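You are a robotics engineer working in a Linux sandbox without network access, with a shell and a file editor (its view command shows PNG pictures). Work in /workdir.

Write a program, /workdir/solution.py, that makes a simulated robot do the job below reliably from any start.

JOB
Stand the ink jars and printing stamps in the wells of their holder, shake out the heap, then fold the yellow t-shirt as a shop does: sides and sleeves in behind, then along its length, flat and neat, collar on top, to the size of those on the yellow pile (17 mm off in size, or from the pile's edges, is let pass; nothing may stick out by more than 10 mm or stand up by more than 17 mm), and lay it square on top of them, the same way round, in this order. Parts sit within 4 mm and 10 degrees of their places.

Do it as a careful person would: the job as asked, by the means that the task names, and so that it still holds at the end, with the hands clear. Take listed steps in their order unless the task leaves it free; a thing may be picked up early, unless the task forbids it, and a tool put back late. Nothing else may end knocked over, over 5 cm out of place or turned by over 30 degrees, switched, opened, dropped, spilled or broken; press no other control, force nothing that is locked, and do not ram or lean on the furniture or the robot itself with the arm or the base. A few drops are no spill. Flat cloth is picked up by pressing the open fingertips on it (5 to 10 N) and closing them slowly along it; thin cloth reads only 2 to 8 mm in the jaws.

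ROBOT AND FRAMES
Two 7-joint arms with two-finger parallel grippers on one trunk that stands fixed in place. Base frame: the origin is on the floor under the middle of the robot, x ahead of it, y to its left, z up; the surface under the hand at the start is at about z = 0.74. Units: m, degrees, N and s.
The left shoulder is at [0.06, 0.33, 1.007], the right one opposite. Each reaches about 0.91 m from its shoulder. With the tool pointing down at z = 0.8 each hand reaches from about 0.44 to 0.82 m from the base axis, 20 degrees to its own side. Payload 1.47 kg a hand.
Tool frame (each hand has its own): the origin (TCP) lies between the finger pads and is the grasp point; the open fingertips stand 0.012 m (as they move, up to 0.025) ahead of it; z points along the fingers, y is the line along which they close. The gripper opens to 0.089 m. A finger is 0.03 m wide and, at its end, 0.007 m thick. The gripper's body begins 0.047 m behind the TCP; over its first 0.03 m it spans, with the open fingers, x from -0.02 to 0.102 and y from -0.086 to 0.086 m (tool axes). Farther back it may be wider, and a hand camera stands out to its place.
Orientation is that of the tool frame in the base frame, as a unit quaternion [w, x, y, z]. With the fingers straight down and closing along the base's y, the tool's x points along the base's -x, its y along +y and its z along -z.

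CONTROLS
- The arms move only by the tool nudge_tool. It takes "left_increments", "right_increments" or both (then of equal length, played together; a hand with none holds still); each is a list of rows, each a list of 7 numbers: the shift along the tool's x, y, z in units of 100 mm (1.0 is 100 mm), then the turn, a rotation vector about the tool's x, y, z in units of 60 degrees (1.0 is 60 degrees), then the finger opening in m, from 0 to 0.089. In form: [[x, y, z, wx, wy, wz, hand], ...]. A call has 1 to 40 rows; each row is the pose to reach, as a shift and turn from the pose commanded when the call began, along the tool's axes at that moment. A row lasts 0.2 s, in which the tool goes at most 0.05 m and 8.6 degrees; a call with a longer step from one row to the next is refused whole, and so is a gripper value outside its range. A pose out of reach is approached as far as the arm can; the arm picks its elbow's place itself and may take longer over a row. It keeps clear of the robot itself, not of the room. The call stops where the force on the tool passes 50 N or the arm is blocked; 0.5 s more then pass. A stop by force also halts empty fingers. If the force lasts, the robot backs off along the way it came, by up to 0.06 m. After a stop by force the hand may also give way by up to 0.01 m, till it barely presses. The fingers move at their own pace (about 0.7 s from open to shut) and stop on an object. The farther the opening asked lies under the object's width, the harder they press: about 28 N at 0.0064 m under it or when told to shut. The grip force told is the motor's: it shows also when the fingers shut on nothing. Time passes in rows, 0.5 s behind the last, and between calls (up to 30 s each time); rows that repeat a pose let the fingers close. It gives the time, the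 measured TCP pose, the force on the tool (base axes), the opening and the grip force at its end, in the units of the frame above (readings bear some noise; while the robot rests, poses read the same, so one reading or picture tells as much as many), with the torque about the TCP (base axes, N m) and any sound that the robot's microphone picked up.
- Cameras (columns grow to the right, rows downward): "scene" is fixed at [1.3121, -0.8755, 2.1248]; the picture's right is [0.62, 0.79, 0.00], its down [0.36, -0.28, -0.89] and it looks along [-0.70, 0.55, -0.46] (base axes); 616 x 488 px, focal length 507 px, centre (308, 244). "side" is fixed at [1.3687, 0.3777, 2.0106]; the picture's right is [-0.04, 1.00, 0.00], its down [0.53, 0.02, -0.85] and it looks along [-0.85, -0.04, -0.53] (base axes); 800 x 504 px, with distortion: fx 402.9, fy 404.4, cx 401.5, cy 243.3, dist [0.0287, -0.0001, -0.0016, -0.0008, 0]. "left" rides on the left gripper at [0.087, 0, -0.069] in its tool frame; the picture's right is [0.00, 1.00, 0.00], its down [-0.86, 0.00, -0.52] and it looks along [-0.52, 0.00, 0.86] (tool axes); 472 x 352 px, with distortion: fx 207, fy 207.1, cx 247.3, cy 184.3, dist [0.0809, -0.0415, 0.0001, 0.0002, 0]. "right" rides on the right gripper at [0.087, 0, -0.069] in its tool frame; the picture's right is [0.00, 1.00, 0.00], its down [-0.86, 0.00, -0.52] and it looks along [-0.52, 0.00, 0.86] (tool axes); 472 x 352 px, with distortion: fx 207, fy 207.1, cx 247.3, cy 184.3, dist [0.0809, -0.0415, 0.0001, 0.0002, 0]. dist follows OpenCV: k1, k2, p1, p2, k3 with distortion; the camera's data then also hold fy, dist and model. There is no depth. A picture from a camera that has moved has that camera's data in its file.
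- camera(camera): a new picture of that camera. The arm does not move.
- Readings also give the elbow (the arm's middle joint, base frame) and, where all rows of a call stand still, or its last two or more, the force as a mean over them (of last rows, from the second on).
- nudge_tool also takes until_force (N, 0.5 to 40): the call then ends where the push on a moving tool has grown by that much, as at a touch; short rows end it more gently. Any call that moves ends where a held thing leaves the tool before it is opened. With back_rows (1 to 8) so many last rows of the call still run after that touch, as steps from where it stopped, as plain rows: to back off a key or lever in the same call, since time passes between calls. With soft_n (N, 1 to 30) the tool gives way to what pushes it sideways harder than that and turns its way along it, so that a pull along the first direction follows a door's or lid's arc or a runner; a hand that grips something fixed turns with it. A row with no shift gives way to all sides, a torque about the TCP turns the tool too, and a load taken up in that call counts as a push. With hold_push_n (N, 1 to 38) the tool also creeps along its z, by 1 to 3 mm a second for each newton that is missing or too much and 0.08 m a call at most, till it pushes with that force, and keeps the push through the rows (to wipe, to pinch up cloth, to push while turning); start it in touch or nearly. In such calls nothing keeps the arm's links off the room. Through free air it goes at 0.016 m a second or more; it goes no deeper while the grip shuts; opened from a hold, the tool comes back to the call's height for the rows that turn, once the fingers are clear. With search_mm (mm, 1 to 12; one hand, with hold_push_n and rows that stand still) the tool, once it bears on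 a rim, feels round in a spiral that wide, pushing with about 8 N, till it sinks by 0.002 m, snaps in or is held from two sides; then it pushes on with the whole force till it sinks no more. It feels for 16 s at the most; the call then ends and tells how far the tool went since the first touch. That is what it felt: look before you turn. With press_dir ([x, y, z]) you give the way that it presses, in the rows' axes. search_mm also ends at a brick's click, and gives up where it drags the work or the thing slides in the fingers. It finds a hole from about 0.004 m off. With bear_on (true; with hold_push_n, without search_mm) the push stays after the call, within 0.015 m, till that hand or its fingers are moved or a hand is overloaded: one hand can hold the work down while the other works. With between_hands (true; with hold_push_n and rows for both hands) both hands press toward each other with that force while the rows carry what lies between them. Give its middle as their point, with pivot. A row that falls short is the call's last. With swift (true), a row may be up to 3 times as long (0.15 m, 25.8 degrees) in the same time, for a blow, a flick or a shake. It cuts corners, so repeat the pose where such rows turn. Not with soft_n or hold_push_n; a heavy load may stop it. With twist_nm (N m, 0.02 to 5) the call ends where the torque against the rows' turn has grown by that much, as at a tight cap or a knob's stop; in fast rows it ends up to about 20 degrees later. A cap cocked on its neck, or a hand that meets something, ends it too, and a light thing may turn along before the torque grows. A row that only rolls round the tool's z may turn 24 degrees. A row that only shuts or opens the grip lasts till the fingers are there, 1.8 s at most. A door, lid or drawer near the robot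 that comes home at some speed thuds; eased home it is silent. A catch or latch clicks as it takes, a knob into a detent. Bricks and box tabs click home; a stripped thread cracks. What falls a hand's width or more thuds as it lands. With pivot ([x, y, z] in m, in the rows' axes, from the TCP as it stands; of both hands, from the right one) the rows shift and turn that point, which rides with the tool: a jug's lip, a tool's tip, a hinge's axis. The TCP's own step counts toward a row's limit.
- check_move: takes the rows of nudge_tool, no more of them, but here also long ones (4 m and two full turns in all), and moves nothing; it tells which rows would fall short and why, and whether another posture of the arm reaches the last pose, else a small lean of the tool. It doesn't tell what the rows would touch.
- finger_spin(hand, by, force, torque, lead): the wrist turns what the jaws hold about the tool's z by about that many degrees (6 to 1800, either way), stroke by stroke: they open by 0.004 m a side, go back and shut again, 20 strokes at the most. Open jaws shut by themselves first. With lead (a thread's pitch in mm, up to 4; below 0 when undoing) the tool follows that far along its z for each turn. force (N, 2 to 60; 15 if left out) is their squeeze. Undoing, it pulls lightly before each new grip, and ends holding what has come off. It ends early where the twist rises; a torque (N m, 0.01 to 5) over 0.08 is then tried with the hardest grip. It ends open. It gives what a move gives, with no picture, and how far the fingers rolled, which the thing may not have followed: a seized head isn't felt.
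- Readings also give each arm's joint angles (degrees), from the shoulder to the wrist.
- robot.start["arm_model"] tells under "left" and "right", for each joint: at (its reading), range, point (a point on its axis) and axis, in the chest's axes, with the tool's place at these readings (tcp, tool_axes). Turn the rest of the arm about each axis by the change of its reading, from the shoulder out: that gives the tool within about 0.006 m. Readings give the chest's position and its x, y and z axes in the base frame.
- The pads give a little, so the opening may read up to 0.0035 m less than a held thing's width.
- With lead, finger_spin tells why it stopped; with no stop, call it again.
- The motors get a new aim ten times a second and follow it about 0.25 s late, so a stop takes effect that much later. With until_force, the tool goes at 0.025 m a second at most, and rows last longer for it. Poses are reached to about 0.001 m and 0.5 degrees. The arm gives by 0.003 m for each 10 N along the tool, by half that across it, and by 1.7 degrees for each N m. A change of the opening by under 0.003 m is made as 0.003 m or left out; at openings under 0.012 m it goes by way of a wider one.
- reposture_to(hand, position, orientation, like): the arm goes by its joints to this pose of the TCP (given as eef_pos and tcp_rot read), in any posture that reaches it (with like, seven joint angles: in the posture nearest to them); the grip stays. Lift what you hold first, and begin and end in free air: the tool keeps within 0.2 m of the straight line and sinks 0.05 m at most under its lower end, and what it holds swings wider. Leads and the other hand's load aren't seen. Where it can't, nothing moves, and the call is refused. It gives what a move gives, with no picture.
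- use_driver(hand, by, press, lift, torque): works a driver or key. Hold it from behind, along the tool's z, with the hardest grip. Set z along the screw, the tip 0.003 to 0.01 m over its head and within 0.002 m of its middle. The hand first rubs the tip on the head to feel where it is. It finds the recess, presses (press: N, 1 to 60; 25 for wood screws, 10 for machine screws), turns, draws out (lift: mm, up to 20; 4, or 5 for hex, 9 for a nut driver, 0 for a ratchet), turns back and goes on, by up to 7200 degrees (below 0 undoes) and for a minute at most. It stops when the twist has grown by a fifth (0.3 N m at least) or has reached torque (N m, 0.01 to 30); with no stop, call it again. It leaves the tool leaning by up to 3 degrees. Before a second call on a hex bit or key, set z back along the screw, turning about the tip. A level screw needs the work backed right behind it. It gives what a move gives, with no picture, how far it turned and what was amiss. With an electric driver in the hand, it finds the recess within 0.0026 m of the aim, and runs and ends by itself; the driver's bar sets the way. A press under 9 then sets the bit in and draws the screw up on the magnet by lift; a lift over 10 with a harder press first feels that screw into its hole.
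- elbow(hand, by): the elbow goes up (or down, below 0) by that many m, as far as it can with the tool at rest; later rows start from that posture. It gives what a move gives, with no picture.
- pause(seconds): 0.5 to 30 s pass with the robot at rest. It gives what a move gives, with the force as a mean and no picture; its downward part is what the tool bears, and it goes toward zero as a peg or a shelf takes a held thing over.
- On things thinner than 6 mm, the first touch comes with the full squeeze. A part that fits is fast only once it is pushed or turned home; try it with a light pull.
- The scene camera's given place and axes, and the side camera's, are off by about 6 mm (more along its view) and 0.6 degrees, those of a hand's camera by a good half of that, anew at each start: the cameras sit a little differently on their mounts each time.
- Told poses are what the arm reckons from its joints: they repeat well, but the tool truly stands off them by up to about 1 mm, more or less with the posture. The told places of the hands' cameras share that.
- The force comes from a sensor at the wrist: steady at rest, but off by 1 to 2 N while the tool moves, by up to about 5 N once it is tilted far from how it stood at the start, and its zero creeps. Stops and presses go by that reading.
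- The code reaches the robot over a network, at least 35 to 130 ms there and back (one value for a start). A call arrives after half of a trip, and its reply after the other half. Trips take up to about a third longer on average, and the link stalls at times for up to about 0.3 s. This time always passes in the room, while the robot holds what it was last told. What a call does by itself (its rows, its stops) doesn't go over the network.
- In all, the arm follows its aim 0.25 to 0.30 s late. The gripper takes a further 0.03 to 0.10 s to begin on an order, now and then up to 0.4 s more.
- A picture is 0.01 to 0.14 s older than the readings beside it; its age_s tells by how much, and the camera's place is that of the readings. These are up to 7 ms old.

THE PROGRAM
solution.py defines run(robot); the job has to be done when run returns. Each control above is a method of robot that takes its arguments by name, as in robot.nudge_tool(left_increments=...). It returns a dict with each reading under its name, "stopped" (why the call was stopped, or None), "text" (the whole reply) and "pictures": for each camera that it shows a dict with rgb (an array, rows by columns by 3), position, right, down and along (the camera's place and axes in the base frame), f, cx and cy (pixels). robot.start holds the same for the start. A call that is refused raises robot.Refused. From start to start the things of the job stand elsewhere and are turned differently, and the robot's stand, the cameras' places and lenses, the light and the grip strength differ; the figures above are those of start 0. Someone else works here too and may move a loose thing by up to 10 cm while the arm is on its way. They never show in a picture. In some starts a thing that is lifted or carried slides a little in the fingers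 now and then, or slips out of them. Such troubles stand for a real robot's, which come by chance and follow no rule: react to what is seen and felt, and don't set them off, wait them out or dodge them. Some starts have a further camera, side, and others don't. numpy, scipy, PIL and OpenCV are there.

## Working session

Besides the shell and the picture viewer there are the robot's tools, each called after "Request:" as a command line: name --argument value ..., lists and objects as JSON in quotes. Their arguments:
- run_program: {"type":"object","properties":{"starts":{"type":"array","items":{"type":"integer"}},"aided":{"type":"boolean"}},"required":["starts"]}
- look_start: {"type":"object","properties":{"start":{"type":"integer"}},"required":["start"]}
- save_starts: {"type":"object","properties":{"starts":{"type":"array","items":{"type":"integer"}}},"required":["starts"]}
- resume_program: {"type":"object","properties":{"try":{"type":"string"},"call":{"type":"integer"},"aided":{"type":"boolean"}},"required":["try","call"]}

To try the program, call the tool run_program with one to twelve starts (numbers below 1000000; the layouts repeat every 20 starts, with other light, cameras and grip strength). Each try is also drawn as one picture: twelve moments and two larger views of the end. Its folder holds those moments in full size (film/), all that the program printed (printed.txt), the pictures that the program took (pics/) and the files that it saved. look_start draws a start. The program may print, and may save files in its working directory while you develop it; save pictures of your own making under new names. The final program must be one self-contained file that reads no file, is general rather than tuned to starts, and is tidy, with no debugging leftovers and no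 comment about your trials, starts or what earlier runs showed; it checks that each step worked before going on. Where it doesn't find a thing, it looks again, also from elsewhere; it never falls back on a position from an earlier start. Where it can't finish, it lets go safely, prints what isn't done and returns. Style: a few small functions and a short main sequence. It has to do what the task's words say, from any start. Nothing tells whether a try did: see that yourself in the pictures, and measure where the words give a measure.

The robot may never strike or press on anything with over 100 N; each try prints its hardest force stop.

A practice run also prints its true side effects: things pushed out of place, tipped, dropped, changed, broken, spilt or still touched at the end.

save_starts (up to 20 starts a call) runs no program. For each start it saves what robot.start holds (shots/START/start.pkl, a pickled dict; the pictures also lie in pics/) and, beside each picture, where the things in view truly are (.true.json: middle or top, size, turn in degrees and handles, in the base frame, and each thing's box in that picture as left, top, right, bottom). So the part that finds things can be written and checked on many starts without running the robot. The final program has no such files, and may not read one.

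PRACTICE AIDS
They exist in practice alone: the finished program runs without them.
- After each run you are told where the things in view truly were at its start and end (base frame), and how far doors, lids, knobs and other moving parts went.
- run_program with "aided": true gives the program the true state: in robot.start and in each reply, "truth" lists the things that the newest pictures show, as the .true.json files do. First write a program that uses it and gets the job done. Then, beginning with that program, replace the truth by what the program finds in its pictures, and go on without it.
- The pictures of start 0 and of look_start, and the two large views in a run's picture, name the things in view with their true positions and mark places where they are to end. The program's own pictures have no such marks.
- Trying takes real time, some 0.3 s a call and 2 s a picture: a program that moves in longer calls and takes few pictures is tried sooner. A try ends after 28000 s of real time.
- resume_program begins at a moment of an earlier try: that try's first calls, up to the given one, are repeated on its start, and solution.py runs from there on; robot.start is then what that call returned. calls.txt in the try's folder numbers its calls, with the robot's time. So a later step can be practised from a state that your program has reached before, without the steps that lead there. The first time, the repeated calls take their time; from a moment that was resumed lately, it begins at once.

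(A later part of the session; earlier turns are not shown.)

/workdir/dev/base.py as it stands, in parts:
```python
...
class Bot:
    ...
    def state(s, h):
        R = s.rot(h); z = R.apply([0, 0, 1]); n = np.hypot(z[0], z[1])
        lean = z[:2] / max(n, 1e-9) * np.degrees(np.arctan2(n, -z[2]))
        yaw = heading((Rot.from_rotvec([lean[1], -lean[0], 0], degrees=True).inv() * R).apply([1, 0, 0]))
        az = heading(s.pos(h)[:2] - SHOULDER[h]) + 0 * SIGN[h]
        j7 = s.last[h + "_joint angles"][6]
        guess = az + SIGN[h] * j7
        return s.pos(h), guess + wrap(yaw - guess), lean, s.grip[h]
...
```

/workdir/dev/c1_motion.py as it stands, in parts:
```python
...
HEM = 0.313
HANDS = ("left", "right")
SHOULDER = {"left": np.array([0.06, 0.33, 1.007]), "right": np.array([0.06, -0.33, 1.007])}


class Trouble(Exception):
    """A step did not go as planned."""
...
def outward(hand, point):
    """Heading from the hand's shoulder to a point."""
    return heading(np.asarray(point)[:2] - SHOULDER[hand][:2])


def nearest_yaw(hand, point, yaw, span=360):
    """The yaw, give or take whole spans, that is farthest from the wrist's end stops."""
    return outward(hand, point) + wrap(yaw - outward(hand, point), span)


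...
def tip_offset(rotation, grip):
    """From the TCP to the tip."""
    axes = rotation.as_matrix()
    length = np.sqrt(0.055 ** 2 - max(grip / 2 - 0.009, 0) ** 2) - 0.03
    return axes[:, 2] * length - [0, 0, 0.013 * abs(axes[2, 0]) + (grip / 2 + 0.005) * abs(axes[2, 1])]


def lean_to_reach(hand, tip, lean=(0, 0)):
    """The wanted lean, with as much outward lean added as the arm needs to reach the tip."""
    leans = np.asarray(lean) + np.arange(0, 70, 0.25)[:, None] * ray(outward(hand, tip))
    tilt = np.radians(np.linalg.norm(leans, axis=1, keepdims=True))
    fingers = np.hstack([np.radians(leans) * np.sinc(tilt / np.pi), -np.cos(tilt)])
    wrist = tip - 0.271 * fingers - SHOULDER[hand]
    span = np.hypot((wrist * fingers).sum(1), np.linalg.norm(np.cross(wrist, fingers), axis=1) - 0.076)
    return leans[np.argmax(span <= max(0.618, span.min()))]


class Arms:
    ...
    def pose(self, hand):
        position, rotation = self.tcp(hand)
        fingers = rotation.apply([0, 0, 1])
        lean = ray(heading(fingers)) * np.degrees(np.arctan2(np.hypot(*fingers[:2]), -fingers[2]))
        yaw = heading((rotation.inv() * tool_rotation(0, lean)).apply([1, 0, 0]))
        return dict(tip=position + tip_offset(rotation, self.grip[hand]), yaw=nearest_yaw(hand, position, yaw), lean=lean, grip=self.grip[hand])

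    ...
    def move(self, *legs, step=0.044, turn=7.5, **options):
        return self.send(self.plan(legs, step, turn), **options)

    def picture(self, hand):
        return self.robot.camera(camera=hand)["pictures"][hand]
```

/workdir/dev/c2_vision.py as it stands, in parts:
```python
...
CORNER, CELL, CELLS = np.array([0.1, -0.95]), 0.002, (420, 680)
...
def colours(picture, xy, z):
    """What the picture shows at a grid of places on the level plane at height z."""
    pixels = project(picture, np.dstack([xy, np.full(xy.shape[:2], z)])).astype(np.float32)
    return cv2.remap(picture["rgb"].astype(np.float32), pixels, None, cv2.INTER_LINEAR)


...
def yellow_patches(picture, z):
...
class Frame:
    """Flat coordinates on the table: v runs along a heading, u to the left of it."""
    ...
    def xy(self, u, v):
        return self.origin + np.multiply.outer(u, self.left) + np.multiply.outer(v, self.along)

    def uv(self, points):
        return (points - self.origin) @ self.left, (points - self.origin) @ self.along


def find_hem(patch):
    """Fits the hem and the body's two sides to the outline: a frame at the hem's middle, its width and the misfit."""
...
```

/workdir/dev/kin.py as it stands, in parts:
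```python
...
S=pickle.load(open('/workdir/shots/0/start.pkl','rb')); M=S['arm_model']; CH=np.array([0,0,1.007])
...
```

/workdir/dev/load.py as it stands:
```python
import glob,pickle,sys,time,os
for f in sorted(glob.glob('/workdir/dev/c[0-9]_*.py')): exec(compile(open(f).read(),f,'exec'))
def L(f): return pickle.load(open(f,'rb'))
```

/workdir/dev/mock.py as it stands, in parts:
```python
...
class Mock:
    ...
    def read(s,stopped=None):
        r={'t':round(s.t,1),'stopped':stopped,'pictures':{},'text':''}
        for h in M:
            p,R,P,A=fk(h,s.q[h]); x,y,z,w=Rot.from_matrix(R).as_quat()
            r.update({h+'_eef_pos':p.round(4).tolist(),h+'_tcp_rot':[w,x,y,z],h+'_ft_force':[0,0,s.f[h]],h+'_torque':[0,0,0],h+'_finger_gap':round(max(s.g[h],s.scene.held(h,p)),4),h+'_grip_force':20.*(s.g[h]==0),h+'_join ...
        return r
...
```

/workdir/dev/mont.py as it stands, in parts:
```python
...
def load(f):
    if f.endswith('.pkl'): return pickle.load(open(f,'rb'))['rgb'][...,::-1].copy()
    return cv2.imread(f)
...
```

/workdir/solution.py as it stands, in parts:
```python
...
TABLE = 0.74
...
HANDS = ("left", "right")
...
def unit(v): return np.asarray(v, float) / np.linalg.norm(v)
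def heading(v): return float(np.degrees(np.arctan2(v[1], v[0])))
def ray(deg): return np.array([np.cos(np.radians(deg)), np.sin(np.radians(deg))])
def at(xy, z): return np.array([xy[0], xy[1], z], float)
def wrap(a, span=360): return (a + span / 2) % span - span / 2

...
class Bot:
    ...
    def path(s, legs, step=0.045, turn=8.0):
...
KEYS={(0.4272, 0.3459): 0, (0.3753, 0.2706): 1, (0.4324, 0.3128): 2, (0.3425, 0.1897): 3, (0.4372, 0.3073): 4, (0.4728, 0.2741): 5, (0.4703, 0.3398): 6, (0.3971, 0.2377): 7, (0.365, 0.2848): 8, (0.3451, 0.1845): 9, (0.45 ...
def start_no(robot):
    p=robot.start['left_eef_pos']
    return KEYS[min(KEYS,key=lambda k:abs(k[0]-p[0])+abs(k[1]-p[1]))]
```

View /workdir/v/a.png

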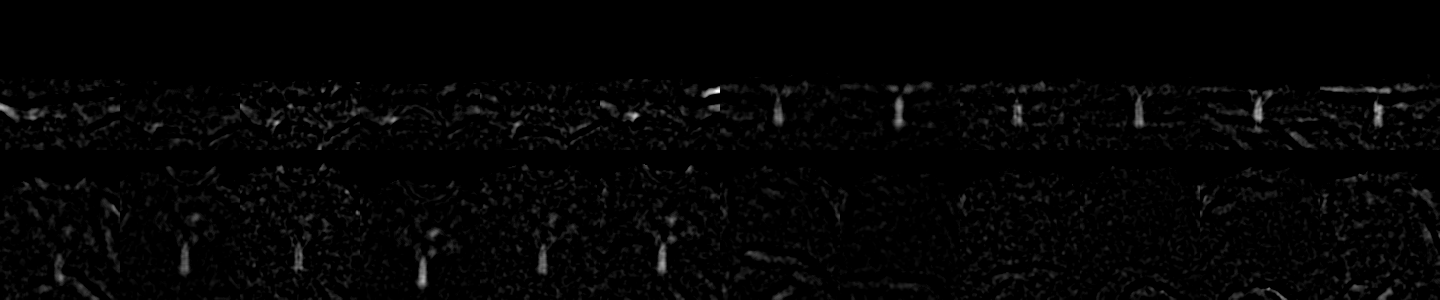

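```bash
cd /workdir; cat >> dev/c2_vision.py <<'E'


def print_strength(picture, frame):
    """How clearly the stem of the chest print, a greyer line up the middle of the front, shows."""
    u, v = np.meshgrid(np.arange(-0.07, 0.07, CELL), np.arange(0.15, 0.27, CELL))
    red, green, blue = cv2.GaussianBlur(colours(picture, frame.xy(u, v), TABLE + 0.005), (0, 0), 1).transpose(2, 0, 1)
    yellowness = cv2.blur((red - blue) / (red + green + blue + 1), (1, 21))
    return float((1 - yellowness[:, 14:-14] / np.minimum(yellowness[:, 8:-20], yellowness[:, 20:-8]).clip(0.05)).max())
E
cat > dev/c3_cloth.py <<'E'

# ---------------------------------------------------------------- handling cloth

PARKED = {"left": dict(tip=[0.38, 0.26, 1.02], yaw=0, lean=(0, 0)), "right": dict(tip=[0.42, -0.5, 1.02], yaw=0, lean=(0, 0))}
WORK = Frame((0.305, -0.095), -27)
SIDE = {"left": 1, "right": -1}


def rise(arms, height=0.88):
    return {hand: dict(tip=at(arms.pose(hand)["tip"], max(arms.pose(hand)["tip"][2], height))) for hand in HANDS}


def look(arms, xy=(0.42, -0.21), height=1.23):
    arms.move(rise(arms), dict(left=PARKED["left"], right=dict(tip=at(xy, height), yaw=0, lean=(25, 0), grip=OPEN)))
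    return arms.picture("right")


def nearest_patch(picture, xy, z=TABLE + 0.005):
    return min(yellow_patches(picture, z), key=lambda patch: np.linalg.norm(patch.centre - xy))


def pinch(arms, grips, bite, top=0.004):
    """Takes cloth by its edge. grips: hand -> (place of the inner finger, direction to the edge, yaw, lean)."""
    span = bite + 0.014

    def poses(z, gap, hands=grips):
        return {hand: dict(tip=at(place + out * (gap / 2 - 0.002), z[hand] if isinstance(z, dict) else z), yaw=nearest_yaw(hand, place, yaw), lean=lean, grip=gap)
                for hand, (place, out, yaw, lean) in grips.items() if hand in hands}

    arms.move(poses(TABLE + top + 0.1, span), poses(TABLE + top + 0.01, span))
    waiting = list(grips)
    while waiting:
        stop = arms.move(poses(TABLE - 0.008, span, waiting), step=0.004, until_force=4)
        if not stop:
            raise Trouble("the fingers met nothing")
        waiting = [hand for hand in waiting if hand not in stop] if len(waiting) > 1 else []
    pressed = {hand: arms.pose(hand)["tip"][2] - P.get("press", 0.0016) for hand in grips}
    arms.move(poses(pressed, span), {**poses(pressed, 0.006), "rows": 4}, {hand: dict(grip=0) for hand in grips})
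    if min(arms.gap(hand) for hand in grips) < 0.001:
        raise Trouble("a pinch took no cloth")


def let_go(arms, ways, sweep):
    """Opens, and brushes the pinched edge flat. ways: hand -> the direction in which the edge is to fall."""
    tips = {hand: arms.pose(hand)["tip"] for hand in ways}

    def leg(shift, lift):
        return {hand: dict(tip=tips[hand] + at(way * shift, lift), grip=0.03) for hand, way in ways.items()}

    arms.move({**leg(0.011, 0), "rows": 2}, {**leg(0.011 + sweep, 0.002), "step": 0.015}, leg(0.015 + sweep, 0.05))


def pair(frame, v, z, width):
    return {hand: dict(tip=at(frame.xy(SIDE[hand] * width / 2, v), z), lean=(0, 0)) for hand in HANDS}


def shake_and_lay(arms, frame, hang, bite, widest):
    """Both hands hold an edge: lifts it, pulls it taut, shakes the cloth and draws it out flat, ending at the frame's origin."""
    def width():
        return np.linalg.norm(arms.pose("left")["tip"] - arms.pose("right")["tip"])

    turned = {hand: dict(yaw=nearest_yaw(hand, frame.xy(SIDE[hand] * 0.14, 0), frame.course + 90)) for hand in HANDS}
    high = pair(frame, hang / 2, TABLE + hang + 0.05, min(width(), widest - 0.06))
    arms.move(rise(arms, 0.82), {hand: {**high[hand], **turned[hand]} for hand in HANDS})
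    arms.move(pair(frame, hang / 2, TABLE + hang + 0.05, widest), step=0.005, until_force=P.get("taut", 2.5))
    taut = width() - 0.005
    log("taut", round(taut, 3))
    arms.move(*(pair(frame, hang / 2, TABLE + hang + z, taut) for z in (0.12, 0.01, 0.12, 0.02)), step=0.12, swift=True)
    arms.move(pair(frame, hang - 0.02, TABLE + hang + 0.02, taut), {"rows": 3}, pair(frame, hang - 0.02, TABLE + hang - 0.03, taut),
              pair(frame, bite + 0.04, TABLE + 0.035, taut), pair(frame, bite, TABLE + 0.008, taut - 0.004), step=0.036)
    let_go(arms, {hand: -frame.along for hand in HANDS}, bite)


def spread_by_tips(arms, patch):
    """Takes the two ends of the heap that lie farthest apart, and lays it out by them."""
    hull = cv2.convexHull(patch.rim.astype(np.float32))[:, 0].astype(float)
    apart = np.linalg.norm(hull[:, None] - hull[None], axis=2)
    ends = sorted(hull[list(np.unravel_index(apart.argmax(), apart.shape))], key=lambda end: -end[1])
    grips = {}
    for hand, end in zip(HANDS, ends):
        out = unit(end - patch.points[np.linalg.norm(patch.points - end, axis=1) < 0.04].mean(0))
        grips[hand] = (end - out * 0.028, out, nearest_yaw(hand, end, heading(out) + 90, 180), (0, 0))
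    pinch(arms, grips, 0.028, 0.02)
    shake_and_lay(arms, Frame((0.25, -0.2), 0), 0.32, 0.02, 0.56)


def spread_by_hem(arms, frame, width):
    bite = P["bite"]
    corners = sorted((frame.xy(side * (width / 2 - 0.02), bite + 0.003) for side in (1, -1)), key=lambda corner: -corner[1])
    yaw = wrap(frame.course, 180) + 90
    pinch(arms, {hand: (corner, -frame.along, yaw, (0, 0)) for hand, corner in zip(HANDS, corners)}, bite)
    shake_and_lay(arms, WORK, 0.42, bite, 0.33)


def fold_over(arms, grips, way, bite, top, land, bulge=0.12):
    """grips: hand -> (place, how far it is to go, yaw, lean). The edge goes up over the fold line and is drawn down flat."""
    pinch(arms, {hand: (place, -way, yaw, lean) for hand, (place, travel, yaw, lean) in grips.items()}, bite, top)
    legs = [{hand: dict(tip=at(place + way * travel * share, TABLE + top + (land - top) * share + travel * lift), lean=np.array(lean) + way * roll * P.get("roll", 0))
             for hand, (place, travel, yaw, lean) in grips.items()}
            for share, lift, roll in ((0.08, 0.2, 0), (0.3, 0.42, 0), (0.5, 0.47, -0.3), (0.75, 0.28, -0.7), (0.93, 0.08, -1), (1, 0, -1))]
    arms.move(*legs, step=0.028)
    let_go(arms, {hand: way for hand in grips}, bite)


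def side_grips(patch, frame, side, bite):
    """Where to take the hem's corner and the end of the sleeve on one side, as (u, v)."""
    u, v = frame.uv(patch.rim)
    u = u * side
    reach = np.where(v > 0.2, u * 0.85 - v * 0.5, -1)
    end = (reach > reach.max() - 0.015) & (u > 0.16) if u.max() > 0.18 else (v > 0.25) & (u > u[v > 0.25].max() - 0.01)
    sleeve_v = (v[end].min() + v[end].max()) / 2 + 0.005
    return [(u[abs(v - place) < 0.006].max() - 0.002 - bite, place) for place in (0.022, sleeve_v)]


def fold_side(arms, patch, frame, side, line=0.091):
    bite = P["bite"] + 0.004
    spots = side_grips(patch, frame, side, bite)
    log("side", side, np.round(spots, 3).tolist())
    grips = {hand: (frame.xy(side * u, v), 2 * (u - line), frame.course, (0, 0)) for hand, (u, v) in zip(HANDS, spots)}
    fold_over(arms, grips, -side * frame.left, bite, 0.004, 0.013 if side == 1 else 0.016)


def turn_over(arms, patch, frame):
    spots = side_grips(patch, frame, 1, 0.025)
    pinch(arms, {hand: (frame.xy(u, v), frame.left, frame.course, (0, 0)) for hand, (u, v) in zip(HANDS, spots)}, 0.025)
    legs = [{hand: dict(tip=at(frame.xy(u - across * (u + end), v), TABLE + 0.01 + up * (u + end))) for hand, (u, v), end in zip(HANDS, spots, (0.13, 0.2))}
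            for across, up in ((0.25, 0.5), (0.1, 1.08), (-0.05, 1.08), (0.05, 0.92), (1, 0))]
    arms.move(*legs, step=0.036)
    let_go(arms, {hand: -frame.left for hand in HANDS}, 0.02)


def extent(patch, frame):
    """The patch's sides and ends in the frame: least and greatest u, least and greatest v."""
    u, v = frame.uv(patch.points)
    rows = np.arange(v.min() + 0.03, v.max() - 0.04, 0.01)
    low, high = (np.median([pick(u[abs(v - row) < 0.003]) for row in rows]) for pick in (np.min, np.max))
    columns = np.arange(low + 0.02, high - 0.02, 0.005)
    return low + 0.002, high - 0.002, np.percentile([v[abs(u - c) < 0.003].min() for c in columns], 20) + 0.002, np.percentile([v[abs(u - c) < 0.003].max() for c in columns], 90) - 0.002
E
cat > dev/e3.py <<'E'

VARS = {2: (0, .02, 1), 4: (1, .02, 1), 7: (0, .015, 1), 8: (1, .015, 1), 9: (0, .025, 2), 10: (1, .025, 2), 12: (0, .02, 2), 14: (1, .02, 2), 15: (1, .02, 4), 18: (0, .02, 4), 19: (1, .02, 2), 0: (0, .02, 2)}

def two_grips(frame, spots, out, yaw, apart, tilt=14):
    return {h: (frame.xy(*s), out, yaw, -apart * SIDE[h] * tilt) for h, s in zip(HANDS, spots)}

def drag_to_pile(arms, centre, lead, half, pile, bite, flip=False):
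    """lead: heading of the side that goes first"""
    pc, final = np.array(pile["centre"][:2]), pile["yaw"]
    final = lead + wrap(final - lead + 60) - 60
    D = 0.11
    place = centre + ray(lead) * (half - bite) * (-1 if flip else 1)
    yaw = lead + 90
    if abs(wrap(yaw - outward("right", place))) > 150: yaw -= 180
    yaw = nearest_yaw("right", place, yaw)
    pinch(arms, {"right": (place, ray(lead) * (-1 if flip else 1), yaw, (0, 0))}, bite, 0.02)
    snap(arms.picture("right"), "raw")
    R = lambda xy, z, course: {"right": dict(tip=at(xy, z), yaw=yaw + course - lead, lean=(0, 0))}
    legs = []
    if flip:
        r = 2 * half - bite
        legs += [R(place + ray(lead) * 2 * r * s, TABLE + 0.012 + 2 * r * z, lead) for s, z in ((0.08, 0.2), (0.3, 0.42), (0.5, 0.47), (0.75, 0.28), (1, 0.03))]
        place = place + ray(lead) * 2 * r
    pivot, course = place - ray(lead) * D, lead
    end = pc + ray(final) * (half - bite) - ray(final) * D
    gate = end - ray(final) * 0.22
    for _ in range(60):
        if np.linalg.norm(gate - pivot) < 0.03 or (gate - pivot) @ ray(final) < 0.02: break
        want = wrap(heading(gate - pivot) - course + 60) - 60
        course += np.clip(want, -10, 10); pivot = pivot + ray(course) * (0.008 if abs(want) > 10 else 0.02)
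        legs.append(R(pivot + ray(course) * D, TABLE + 0.015, course))
    high = 0.782 + P["climb"]
    legs += [R(gate + ray(final) * D, high, final), R(end + ray(final) * (D - 0.03), high, final), R(end + ray(final) * D, 0.782 + 0.008, final)]
    arms.move(*legs, step=0.02)
    let_go(arms, {"right": ray(final)}, bite)

def body(arms, n):
    second, P["bite"], end = VARS[n]
    P["climb"] = (0.02, 0.04)[n % 2]; P["roll"] = 20 if n in (4, 9, 14, 18, 19) else 0
    snap(look(arms, (0.5, -0.62), 1.1), "pile0"); pile = arms.robot.pile
    pic = snap(look(arms, (0.33, -0.14), 1.06), "heap")
    spread_by_tips(arms, nearest_patch(pic, (0.32, -0.14)))
    name = "A"
    for k in range(5):
        pic = snap(look(arms), name); patch = nearest_patch(pic, (0.45, -0.2))
        frame, width, misfit = find_hem(patch); face = print_strength(pic, frame)
        log(name, "misfit %.4f course %.0f width %.3f print %.3f" % (misfit, frame.course, width, face))
        if name == "A" or name == "F" or (second and name == "B" and face < 0.04):
            spread_by_hem(arms, frame, width); name = "B" if name == "A" else "C"
        elif face > 0.04:
            turn_over(arms, patch, frame); name = "F"
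        else: break
    u, v = frame.uv(patch.points); frame = Frame(frame.origin, frame.course)
    for side in (1, -1):
        fold_side(arms, patch, frame, side)
        pic = snap(look(arms, (0.43, -0.19), 1.17), "S"); patch = nearest_patch(pic, (0.5, -0.2), TABLE + 0.008)
    u0, u1, v0, v1 = extent(patch, frame); log("strip", np.round([u0, u1, v0, v1], 3))
    bite = 0.03
    if end == 1:
        fold = v1 - 0.222
        g = two_grips(frame, [(u1 - 0.024, v1 - 0.012 - bite), (u0 + 0.024, v1 - 0.012 - bite)], None, frame.course + 90, frame.left)
        fold_over(arms, {h: (p, 2 * (v1 - 0.012 - bite - fold) - 0.01, y, l) for h, (p, _, y, l) in g.items()}, -frame.along, bite, 0.01, 0.012)
    else:
        fold = v1 - 0.222
        g = two_grips(frame, [(u1 - 0.02, v0 + bite), (u0 + 0.02, v0 + bite)], None, frame.course + 90, frame.left)
        fold_over(arms, {h: (p, 2 * (fold - v0 - bite) - 0.005, y, l) for h, (p, _, y, l) in g.items()}, frame.along, bite, 0.01, 0.026)
    pic = snap(look(arms, (0.42 if end == 1 else 0.55, -0.18), 1.08), "L"); patch = nearest_patch(pic, (0.5, -0.2), TABLE + 0.015)
    u0, u1, v0, v1 = extent(patch, frame); log("packet", np.round([u1 - u0, v1 - v0], 3))
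    bite = 0.035
    if end == 2:
        g = two_grips(frame, [(u0 + bite, v0 + 0.03), (u0 + bite, v1 - 0.055)], -frame.left, frame.course, -frame.along)
        pinch(arms, g, bite, 0.025)
        r = u1 - u0 - bite
        arms.move(*[{h: dict(tip=at(p + frame.left * r * s, TABLE + 0.01 + r * z)) for h, (p, _, y, l) in g.items()} for s, z in ((0.15, 0.6), (0.2, 1.0), (0.05, 1.05), (0.15, 0.9), (0.85, 0.2), (1.0, 0.03))], step=0.035)
        let_go(arms, {h: frame.left for h in HANDS}, bite)
        pic = snap(look(arms, (0.55, -0.18), 1.08), "M"); patch = nearest_patch(pic, (0.5, -0.2), TABLE + 0.015)
        u0, u1, v0, v1 = extent(patch, frame); log("flipped", np.round([u1 - u0, v1 - v0], 3))
    centre = frame.xy((u0 + u1) / 2, (v0 + v1) / 2)
    drag_to_pile(arms, centre, frame.course + (90 if end == 1 else -90), (u1 - u0) / 2, pile, bite, flip=end == 4)
    pc = np.array(pile["centre"][:2])
    snap(look(arms, pc - [0.03, 0], 1.08), "pile1")
    arms.move({"right": dict(tip=at(pc + [-0.02, 0.2], 0.80), yaw=-90, lean=(0, -50))}); snap(arms.picture("right"), "raw")
E
cat > dev/d0_dev.py <<'E'

import pickle, time, traceback
P = {}
def log(*a):
    with open("log.txt", "a") as f: print(*a, file=f)
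class Spy:
    def __init__(s, robot):
        s.r, s.start, s.Refused, s.k, s.n, s.truth, s.all = robot, robot.start, robot.Refused, 0, 0, None, None
        global SPY; SPY = s
    def __getattr__(s, name):
        def call(**kw):
            t = time.time(); r = getattr(s.r, name)(**kw); s.k += 1
            if name == "camera":
                s.all = r.get("truth")
                for x in r.get("truth", []):
                    if x["name"] == "yellow t-shirt": s.truth = x
                    if x["name"].startswith("folded") and x["centre"][2] > 0.76: s.pile = x
                return r
            hs = [h for h in HANDS if h + "_increments" in kw or kw.get("hand") == h]
            log(f"  [{s.k} {time.time()-t:.0f}s t={r.get('t')} {(r.get('stopped') or '')[:70]}]", " ".join(f"{h[0].upper()}{np.round(r[h+'_eef_pos'],3).tolist()} g{r[h+'_finger_gap']} F{r[h+'_ft_force']} q{np.round(r[h+'_joint angles']).astype(int).tolist()}".replace(", ", ",") for h in hs))
            return r
        return call
def snap(p, name):
    SPY.n += 1; q = dict(p, call=SPY.k, all=SPY.all)
    if SPY.truth: q["truth"] = SPY.truth
    log("SNAP", SPY.n, name, "call", SPY.k, SPY.truth and SPY.truth["top_z"])
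    pickle.dump(q, open(f"shot_{SPY.n:03d}_{name}.pkl", "wb")); return p
def run(robot):
    arms = Arms(Spy(robot))
    try: body(arms, start_no(robot))
    except Exception as e:
        log(traceback.format_exc()); print("EXC", repr(e)[:150])
E
cat > dev/mk.py <<'E'
import sys, pickle, glob
K={tuple(pickle.load(open(f'/workdir/shots/{i}/start.pkl','rb'))['left_eef_pos'][:2]):i for i in range(20)}
src=''.join(open(f).read()+'\n' for f in sorted(glob.glob('/workdir/dev/c[0-9]_*.py'))+['/workdir/dev/d0_dev.py']+sys.argv[1:])
src+=f"\nKEYS={K}\ndef start_no(robot):\n    p=robot.start['left_eef_pos']\n    return KEYS[min(KEYS,key=lambda k:abs(k[0]-p[0])+abs(k[1]-p[1]))]\n"
compile(src,'s','exec'); open('/workdir/solution.py','w').write(src)
E
python3 dev/mk.py dev/e3.py; cat dev/mock.py; cat dev/m2.py; cat dev/kin.py
```

```text
"""Kinematic stand-in for the robot: checks row limits, reach and arm clearance; pictures come from a callback."""
import sys, pickle, numpy as np, cv2
sys.path.insert(0,'/workdir/dev')
from kin import fk, M, Rot
import base
class Refused(Exception): pass
def ik(h,p,R,q0):
    q=np.array(q0,float); rg=np.array(M[h]['range'])
    for it in range(40):
        pp,RR,P,A=fk(h,q)
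        e=np.r_[p-pp,0.3*Rot.from_matrix(R@RR.T).as_rotvec()]
        if np.linalg.norm(e)<3e-4 and it: break
        J=np.vstack([np.cross(A,pp-P).T,0.3*A.T]); Ji=J.T@np.linalg.inv(J@J.T+5e-4*np.eye(6))
        dq=Ji@e
        if it==0: dq+=(np.eye(7)-Ji@J)@np.radians([0,0,-0.15*q[2],0,0,0,0])
        dq*=min(1,0.3/max(1e-9,np.abs(dq).max())); q=np.clip(q+np.degrees(dq),rg[:,0],rg[:,1])
    return q
def spheres(h,q,g):
    p,R,P,A=fk(h,q); S=[]
    for a,b,r in ((P[0]-[0,0,.25],P[0],.06),(P[0],P[3],.06),(P[3],P[4],.052),(P[4],P[6],.05),(P[6],p-R[:,2]*.1,.045)):
        S+=[(*(a+(b-a)*k),r) for k in np.linspace(0,1,8)]
    for v,r in (([.08,0,-.07],.028),([.04,0,-.07],.025),([0,g/2+.015,-.05],.022),([0,-g/2-.015,-.05],.022),([0,g/2,.005],.015),([0,-g/2,.005],.015)): S.append((*(p+R@v),r))
    return np.array(S)
class Mock:
    Refused=Refused
    def __init__(s,n,scene):
        s.start=pickle.load(open(f'/workdir/shots/{n}/start.pkl','rb')); s.scene=scene; s.t=0; s.k=0
        s.q={h:np.array(s.start[h+'_joint angles']) for h in M}; s.g={h:.089 for h in M}; s.f={h:0 for h in M}
    def read(s,stopped=None):
        r={'t':round(s.t,1),'stopped':stopped,'pictures':{},'text':''}
        for h in M:
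            p,R,P,A=fk(h,s.q[h]); x,y,z,w=Rot.from_matrix(R).as_quat()
            r.update({h+'_eef_pos':p.round(4).tolist(),h+'_tcp_rot':[w,x,y,z],h+'_ft_force':[0,0,s.f[h]],h+'_torque':[0,0,0],h+'_finger_gap':round(max(s.g[h],s.scene.held(h,p)),4),h+'_grip_force':20.*(s.g[h]==0),h+'_joint angles':s.q[h].round(1).tolist(),h+'_elbow':P[3].tolist()})
        return r
    def nudge_tool(s,left_increments=None,right_increments=None,swift=False,until_force=None,**kw):
        s.k+=1; I={h:np.array(v) for h,v in (('left',left_increments),('right',right_increments)) if v is not None}
        P0={h:fk(h,s.q[h])[:2] for h in I}; m=3 if swift else 1; clear=9; short=0; stop=None; s.f={h:0 for h in M}
        for h,v in I.items():
            assert 1<=len(v)<=40 and (v[:,6]>=0).all() and (v[:,6]<=0.089).all(), v[:,6]
            d=np.linalg.norm(np.diff(np.vstack([np.zeros(3),v[:,:3]]),axis=0),axis=1).max()/10
            R=Rot.from_rotvec(np.vstack([np.zeros(3),v[:,3:6]])*60,degrees=True); a=np.degrees((R[:-1].inv()*R[1:]).magnitude()).max()
            if d>0.05*m or a>8.6*m: raise Refused(f'{h} step {d} {a}')
        for i in range(len(v)):
            for h,v in I.items():
                p=P0[h][0]+P0[h][1]@v[i,:3]/10; R=P0[h][1]@Rot.from_rotvec(v[i,3:6]*60,degrees=True).as_matrix()
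                s.q[h]=ik(h,p,R,s.q[h]); s.g[h]=v[i,6]; pp,RR=fk(h,s.q[h])[:2]
                e=np.linalg.norm(pp-p)+0.1*Rot.from_matrix(R@RR.T).magnitude()
                if e>short: short=e; where=(h,p.round(2),s.q[h].round())
                if until_force and (pp+RR[:,2]*.025)[2]<0.745: stop='touch'; s.f[h]=3
            A,B=(spheres(h,s.q[h],s.g[h]) for h in M)
            clear=min(clear,(np.linalg.norm(A[:,None,:3]-B[None,:,:3],axis=2)-A[:,None,3]-B[None,:,3]).min()); s.t+=.2
            if until_force and len(I)==2 and len(v)>15 and i==13: stop='taut'
            if stop: break
        s.t+=.6
        if short>0.004: print('  MOCK',s.k,'short',round(short,3),*where)
        if clear<0.02: print('  MOCK',s.k,'clearance',round(clear,3),{h:fk(h,s.q[h])[0].round(2).tolist() for h in M})
        return s.read(stop)
    def pause(s,seconds): s.k+=1; s.t+=seconds; return s.read()
    def camera(s,camera):
        s.k+=1; pic=dict(s.start['pictures'][camera])
        if camera in M:
            p,R=fk(camera,s.q[camera])[:2]
            pic.update(position=p+R@[.087,0,-.069],right=R@[0,1,0],down=R@[-.857,0,-.515],along=R@[-.515,0,.857])
        im=np.zeros_like(pic['rgb']); im[:]=(85,100,80); polys,truth=s.scene.show()
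        for poly,col in polys: cv2.fillPoly(im,[(base.project(pic,poly)*16).astype(np.int32)],col,cv2.LINE_AA,4)
        pic['rgb']=im
        return {'stopped':None,'pictures':{camera:pic},'truth':truth}
import sys,os; sys.path[:0]=['/workdir/dev','/workdir']
from mock import *
import solution as S
os.makedirs('/tmp/m',exist_ok=True); os.chdir('/tmp/m')
def place(P,o,head):
    a=base.ray(head); s=base.ray(head+90); return np.array([[*(np.array(o)+u*s+v*a),0.745] for u,v in P])
half=[(.152,0),(.152,.26),(.21,.25),(.245,.337),(.16,.41),(.06,.43)]
full=half+[(-u,v) for u,v in half[::-1]]
class Sc:
    i=0
    def held(s,h,p): return .004
    def show(s):
        s.i+=1; o=(.31,-.07)
        T=lambda P,o,hd:{'name':'yellow t-shirt','own_corners':place([(.152,0),(-.152,0),(.245,.337),(-.245,.337)],o,hd).tolist(),'neck':place([(0,.41)],o,hd)[0].tolist(),'lies_open':.9,'top_z':.75}
        pile={'name':'folded','centre':[.6,-.7,.771],'yaw':(-56,-118)[n%2]}
        P,o,hd={1:([(0,0),(.07,.11),(0,.24),(-.08,.1)],(.37,-.25),118),2:([(0,0),(.07,.11),(0,.24),(-.08,.1)],(.37,-.25),118),3:([(.152,0),(.152,.3),(-.152,.3),(-.152,0)],(.57,-.2),180),4:(full,o,-28),5:([(min(u,.09),v) for u,v in full],o,-28),6:([(np.clip(u,-.09,.09),v) for u,v in full],o,-28)}.get(s.i,([(np.clip(u,-.09,.09),max(v,.2)) for u,v in full],o,-28))
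        return [(place(P,o,hd),(150,115,25))],[T(P,o,hd),pile]
for n in map(int,sys.argv[1:]):
    print('start',n); open('log.txt','w'); m=Mock(n,Sc()); S.run(m); print(m.t)
import pickle, numpy as np
from scipy.spatial.transform import Rotation as Rot
S=pickle.load(open('/workdir/shots/0/start.pkl','rb')); M=S['arm_model']; CH=np.array([0,0,1.007])
def rod(a,t):
    K=np.array([[0,-a[2],a[1]],[a[2],0,-a[0]],[-a[1],a[0],0]]); return np.eye(3)+np.sin(t)*K+(1-np.cos(t))*K@K
def fk(h,q):
    m=M[h]; R=np.eye(3); t=np.zeros(3); P=[];A=[]
    for i in range(7):
        a=np.array(m['axis'][i]); a=a/np.linalg.norm(a); p=np.array(m['point'][i])
        P.append(R@p+t+CH); A.append(R@a)
        Ri=rod(a,np.radians(q[i]-m['at'][i])); t=t+R@(p-Ri@p); R=R@Ri
    return R@np.array(m['tcp'])+t+CH, R@np.array(m['tool_axes']).T, np.array(P), np.array(A)
def ik(h,p,R,q0,n=60):
    q=np.array(q0,float); rg=np.array(M[h]['range']); R=R.as_matrix() if hasattr(R,'as_matrix') else R
    for _ in range(n):
        pp,RR,P,A=fk(h,q)
        e=np.r_[p-pp,0.3*Rot.from_matrix(R@RR.T).as_rotvec()]
        if np.linalg.norm(e)<3e-4: break
        J=np.vstack([np.cross(A,pp-P).T,0.3*A.T])
        dq=J.T@np.linalg.solve(J@J.T+1e-3*np.eye(6),e)
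        dq*=min(1,0.3/np.abs(dq).max())
        q=np.clip(q+np.degrees(dq),rg[:,0],rg[:,1])
    return q,np.linalg.norm(e)
def down(yaw=0.0, pitch=0.0, roll=0.0):
    return (Rot.from_euler("ZYX", [yaw, -pitch, roll], degrees=True) * Rot.from_quat([0, 1, 0, 0]))
def lean(R,az,t):
    return Rot.from_rotvec(np.radians(t)*np.array([np.sin(np.radians(az)),-np.cos(np.radians(az)),0]))*R
if __name__=='__main__':
    for h in M:
        p,R,P,A=fk(h,np.zeros(7)); print(h,p.round(3),R.round(2),P.round(3),A.round(2),sep='\n')
    print(fk('right',[163.2, -75.7, -22.2, 85.1, -65.0, 156.4, -175.3])[0])
    for t in (0,20,40,60,90):
        out=[]
        for z in (0.75,0.9,1.05,1.2,1.35):
            ok=[]; q=[0,10,0,80,0,70,0]
            for r in np.arange(0.3,0.95,0.01):
                q,e=ik('right',np.array([0.06+r,-0.33,z]),lean(down(-180),0,t),q)
                if e<1e-3: ok.append(r)
            out.append((z,round(min(ok),2),round(max(ok),2)) if ok else (z,None))
        print(t,[tuple(map(lambda v: float(v) if v else v,o)) for o in out])
```

```bash
cd /workdir; sed -i "s/stop='touch'; s.f\[h\]=3/stop='touch '+h; s.f[h]=3/; s/if until_force and len(I)==2 and len(v)>15 and i==13/if until_force and until_force<4 and len(I)==2 and i==min(len(v)-1,18 if len(v)>15 else 4)/" dev/mock.py
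cat > dev/m2.py <<'E'
import sys,os; sys.path[:0]=['/workdir/dev','/workdir']
from mock import *
import solution as S
os.makedirs('/tmp/m',exist_ok=True); os.chdir('/tmp/m')
def place(P,o,head):
    a=base.ray(head); s=base.ray(head+90); return np.array([[*(np.array(o)+u*s+v*a),0.745] for u,v in P])
half=[(.155,0),(.155,.26),(.20,.245),(.245,.337),(.16,.39),(.05,.42)]
full=half+[(-u,v) for u,v in half[::-1]]
box=lambda a,b:[(.094,a),(.094,b),(-.094,b),(-.094,a)]
class Sc:
    s=0
    def held(s,h,p): return .004
    def show(s):
        name=sys._getframe(4).f_locals.get('name') if False else None
        f=sys._getframe()
        while f.f_code.co_name!='body': f=f.f_back
        v=f.f_locals; o,hd=S.WORK.origin,S.WORK.course
        pile={'name':'folded','centre':[(.46,.65)[n%2],(-.63,-.76)[n//2%2],.771],'yaw':(-56,-118)[n//4%2]}
        if 'name' not in v: P,o,hd=[(0,0),(.09,.11),(0,.24),(-.1,.1)],(.385,-.255),121
        elif v['name']=='A' and 'side' not in v: P,o,hd=[(.155,0),(.155,.25),(.25,.3),(-.25,.3),(-.155,.25),(-.155,0)],(.54,-.2),180
        elif 'side' not in v: P=full
        elif 'u0' not in v: P=[(np.clip(u,-.094 if v['side']<0 else -1,.094),w) for u,w in full]
        else: P=box(-.02,.2) if v['end']==1 else box(.19,.42)
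        return [(place(P,o,hd),(150,115,25))],[pile]
ps=S.print_strength
for n in map(int,sys.argv[1:]):
    cnt=[0]
    def fake(*a): cnt[0]+=1; return 0.1 if n==0 and cnt[0]==2 else 0
    S.print_strength=fake
    print('start',n); open('log.txt','w'); m=Mock(n,Sc()); S.run(m); print(m.t)
E
python3 dev/m2.py 0 2 7 15 14; grep -v '^  \[' /tmp/m/log.txt | tail -20
python3 - <<'E'
exec(open('/workdir/dev/load.py').read())
for n in ('003_A','004_B'):
  s=[]
  for i in (0,1,3,5,6,11,2,4,7,8,9,10):
    p=L(f'/workdir/runs/006_start{i}/shot_{n}.pkl')
    P=min(yellow_patches(p,0.745),key=lambda q:np.linalg.norm(q.centre-[0.45,-0.2]))
    s.append(round(print_strength(p,find_hem(P)[0]),3))
  print(s)
E
```

```text
start 0
  MOCK 1 short 0.128 left [0.38 0.26 1.03] [ 175. -112.    2.  109.  -12.  178. -175.]
EXC Trouble('an arm fell short of its goal')
5.800000000000002
start 2
  MOCK 9 clearance 0.006 {'left': [0.41, -0.11, 1.13], 'right': [0.41, -0.29, 1.13]}
  MOCK 13 short 0.056 right [ 0.24 -0.38  0.77] [ -13.  -39.   -6.  181.   -7.   33. -102.]
EXC Trouble('an arm fell short of its goal')
38.60000000000002
start 7
  MOCK 9 clearance 0.006 {'left': [0.41, -0.11, 1.13], 'right': [0.41, -0.29, 1.13]}
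  MOCK 13 short 0.056 right [ 0.24 -0.38  0.77] [ -13.  -39.   -6.  181.   -7.   33. -102.]
EXC Trouble('an arm fell short of its goal')
38.60000000000002
start 15
  MOCK 9 clearance 0.006 {'left': [0.41, -0.11, 1.13], 'right': [0.41, -0.29, 1.13]}
  MOCK 13 short 0.056 right [ 0.24 -0.38  0.77] [ -13.  -39.   -6.  181.   -7.   33. -102.]
EXC Trouble('an arm fell short of its goal')
38.60000000000002
start 14
  MOCK 9 clearance 0.006 {'left': [0.41, -0.11, 1.13], 'right': [0.41, -0.29, 1.13]}
  MOCK 13 short 0.056 right [ 0.24 -0.38  0.77] [ -13.  -39.   -6.  181.   -7.   33. -102.]
EXC Trouble('an arm fell short of its goal')
38.60000000000002
         ~~~~^^^^^^^^^^^^^^^^^^^^^^^
  File "/workdir/solution.py", line 465, in body
    spread_by_tips(arms, nearest_patch(pic, (0.32, -0.14)))
    ~~~~~~~~~~~~~~^^^^^^^^^^^^^^^^^^^^^^^^^^^^^^^^^^^^^^^^^
  File "/workdir/solution.py", line 335, in spread_by_tips
    shake_and_lay(arms, Frame((0.25, -0.2), 0), 0.32, 0.02, 0.56)
    ~~~~~~~~~~~~~^^^^^^^^^^^^^^^^^^^^^^^^^^^^^^^^^^^^^^^^^^^^^^^^
  File "/workdir/solution.py", line 322, in shake_and_lay
    let_go(arms, {hand: -frame.along for hand in HANDS}, bite)
    ~~~~~~^^^^^^^^^^^^^^^^^^^^^^^^^^^^^^^^^^^^^^^^^^^^^^^^^^^^
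  File "/workdir/solution.py", line 301, in let_go
    arms.move({**leg(0.011, 0), "rows": 2}, {**leg(0.011 + sweep, 0.002), "step": 0.015}, leg(0.015 + sweep, 0.05))
    ~~~~~~~~~^^^^^^^^^^^^^^^^^^^^^^^^^^^^^^^^^^^^^^^^^^^^^^^^^^^^^^^^^^^^^^^^^^^^^^^^^^^^^^^^^^^^^^^^^^^^^^^^^^^^^^
  File "/workdir/solution.py", line 147, in move
    return self.send(self.plan(legs, step, turn), **options)
           ~~~~~~~~~^^^^^^^^^^^^^^^^^^^^^^^^^^^^^^^^^^^^^^^^
  File "/workdir/solution.py", line 143, in send
    raise Trouble(self.state["stopped"] or "an arm fell short of its goal")
solution.Trouble: an arm fell short of its goal

[0.032, 0.025, 0.04, 0.015, 0.028, 0.029, 0.098, 0.131, 0.085, 0.112, 0.139, 0.142]
[0.082, 0.098, 0.091, 0.155, 0.108, 0.156, 0.022, 0.013, 0.02, 0.021, 0.021, 0.065]
```

```bash
cd /workdir; python3 - <<'E'
s=open('dev/c1_motion.py').read()
s=s.replace('HANDS = ("left", "right")\n','HANDS = ("left", "right")\nSIDE = {"left": 1, "right": -1}\n')
s=s.replace('''    """The wanted lean, with as much outward lean added as the arm needs to reach the tip."""
    leans = np.asarray(lean) + np.arange(0, 70, 0.25)[:, None] * ray(outward(hand, tip))''','''    """The wanted lean, with as much added outwards or inwards as the arm needs to reach the tip."""
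    leans = np.asarray(lean) + np.outer(np.arange(0, 70, 0.25), [1, -1]).reshape(-1, 1) * ray(outward(hand, tip))''')
s=s.replace("return leans[np.argmax(span <= max(0.618, span.min()))]","return leans[np.argmin(np.abs(span - span.clip(0.17, 0.618)))]")
s=s.replace('''        return dict(tip=position + tip_offset(rotation, self.grip[hand]), yaw=nearest_yaw(hand, position, yaw), lean=lean, grip=self.grip[hand])''','''        wound = outward(hand, position) + SIDE[hand] * self.state[hand + "_joint angles"][6]
        return dict(tip=position + tip_offset(rotation, self.grip[hand]), yaw=wound + wrap(yaw - wound), lean=lean, grip=self.grip[hand])''')
open('dev/c1_motion.py','w').write(s)
s=open('dev/c3_cloth.py').read()
s=s.replace('SIDE = {"left": 1, "right": -1}\n','')
s=s.replace('''    return {hand: dict(tip=at(frame.xy(SIDE[hand] * width / 2, v), z), lean=(0, 0)) for hand in HANDS}''','''    apart = np.clip((0.26 - width) * 150, 0, 18) * frame.left
    return {hand: dict(tip=at(frame.xy(SIDE[hand] * width / 2, v), z), lean=-SIDE[hand] * apart) for hand in HANDS}''')
s=s.replace("Frame((0.25, -0.2), 0)","Frame((0.26, -0.2), 0)")
open('dev/c3_cloth.py','w').write(s)
s=open('dev/e3.py').read()
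s=s.replace("face < 0.04","face < 0.07").replace("face > 0.04","face > 0.07")
open('dev/e3.py','w').write(s)
E
python3 dev/mk.py dev/e3.py; python3 dev/m2.py 0 2 7 15 14 8 9; grep -v '^  \[' /tmp/m/log.txt | tail -20
```

```text
start 0
197.7999999999977
start 2
EXC Trouble('the fingers met nothing')
106.00000000000064
start 7
EXC Trouble('the fingers met nothing')
106.00000000000064
start 15
166.79999999999902
start 14
181.59999999999837
start 8
EXC Trouble('the fingers met nothing')
131.20000000000076
start 9
155.99999999999955
SNAP 1 pile0 call 2 None
SNAP 2 heap call 4 None
taut 0.372
SNAP 3 A call 15 None
A misfit 0.0005 course 180 width 0.316 print 0.000
taut 0.315
SNAP 4 B call 26 None
B misfit 0.0002 course -27 width 0.316 print 0.000
side 1 [[0.126, 0.022], [0.198, 0.299]]
SNAP 5 S call 34 None
side -1 [[0.126, 0.022], [0.196, 0.3]]
SNAP 6 S call 42 None
strip [-0.093  0.094  0.003  0.421]
SNAP 7 L call 50 None
packet [0.183 0.225]
SNAP 8 M call 58 None
flipped [0.183 0.225]
SNAP 9 raw call 62 None
SNAP 10 pile1 call 67 None
SNAP 11 raw call 69 None
```

```bash
cd /workdir; sed -i "s/(pp+RR\[:,2\]\*.025)\[2\]<0.745/(pp+RR[:,2]*.025)[2]-.013*abs(RR[2,0])-(s.g[h]\/2+.005)*abs(RR[2,1])<0.744/" dev/mock.py; python3 dev/m2.py 2 7 8 4; grep -v '^  \[' /tmp/m/log.txt | tail -4
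```

```text
start 2
148.7999999999998
start 7
150.19999999999973
start 8
174.39999999999864
start 4
171.1999999999988
packet [0.184 0.216]
SNAP 9 raw call 65 None
SNAP 10 pile1 call 70 None
SNAP 11 raw call 72 None
```

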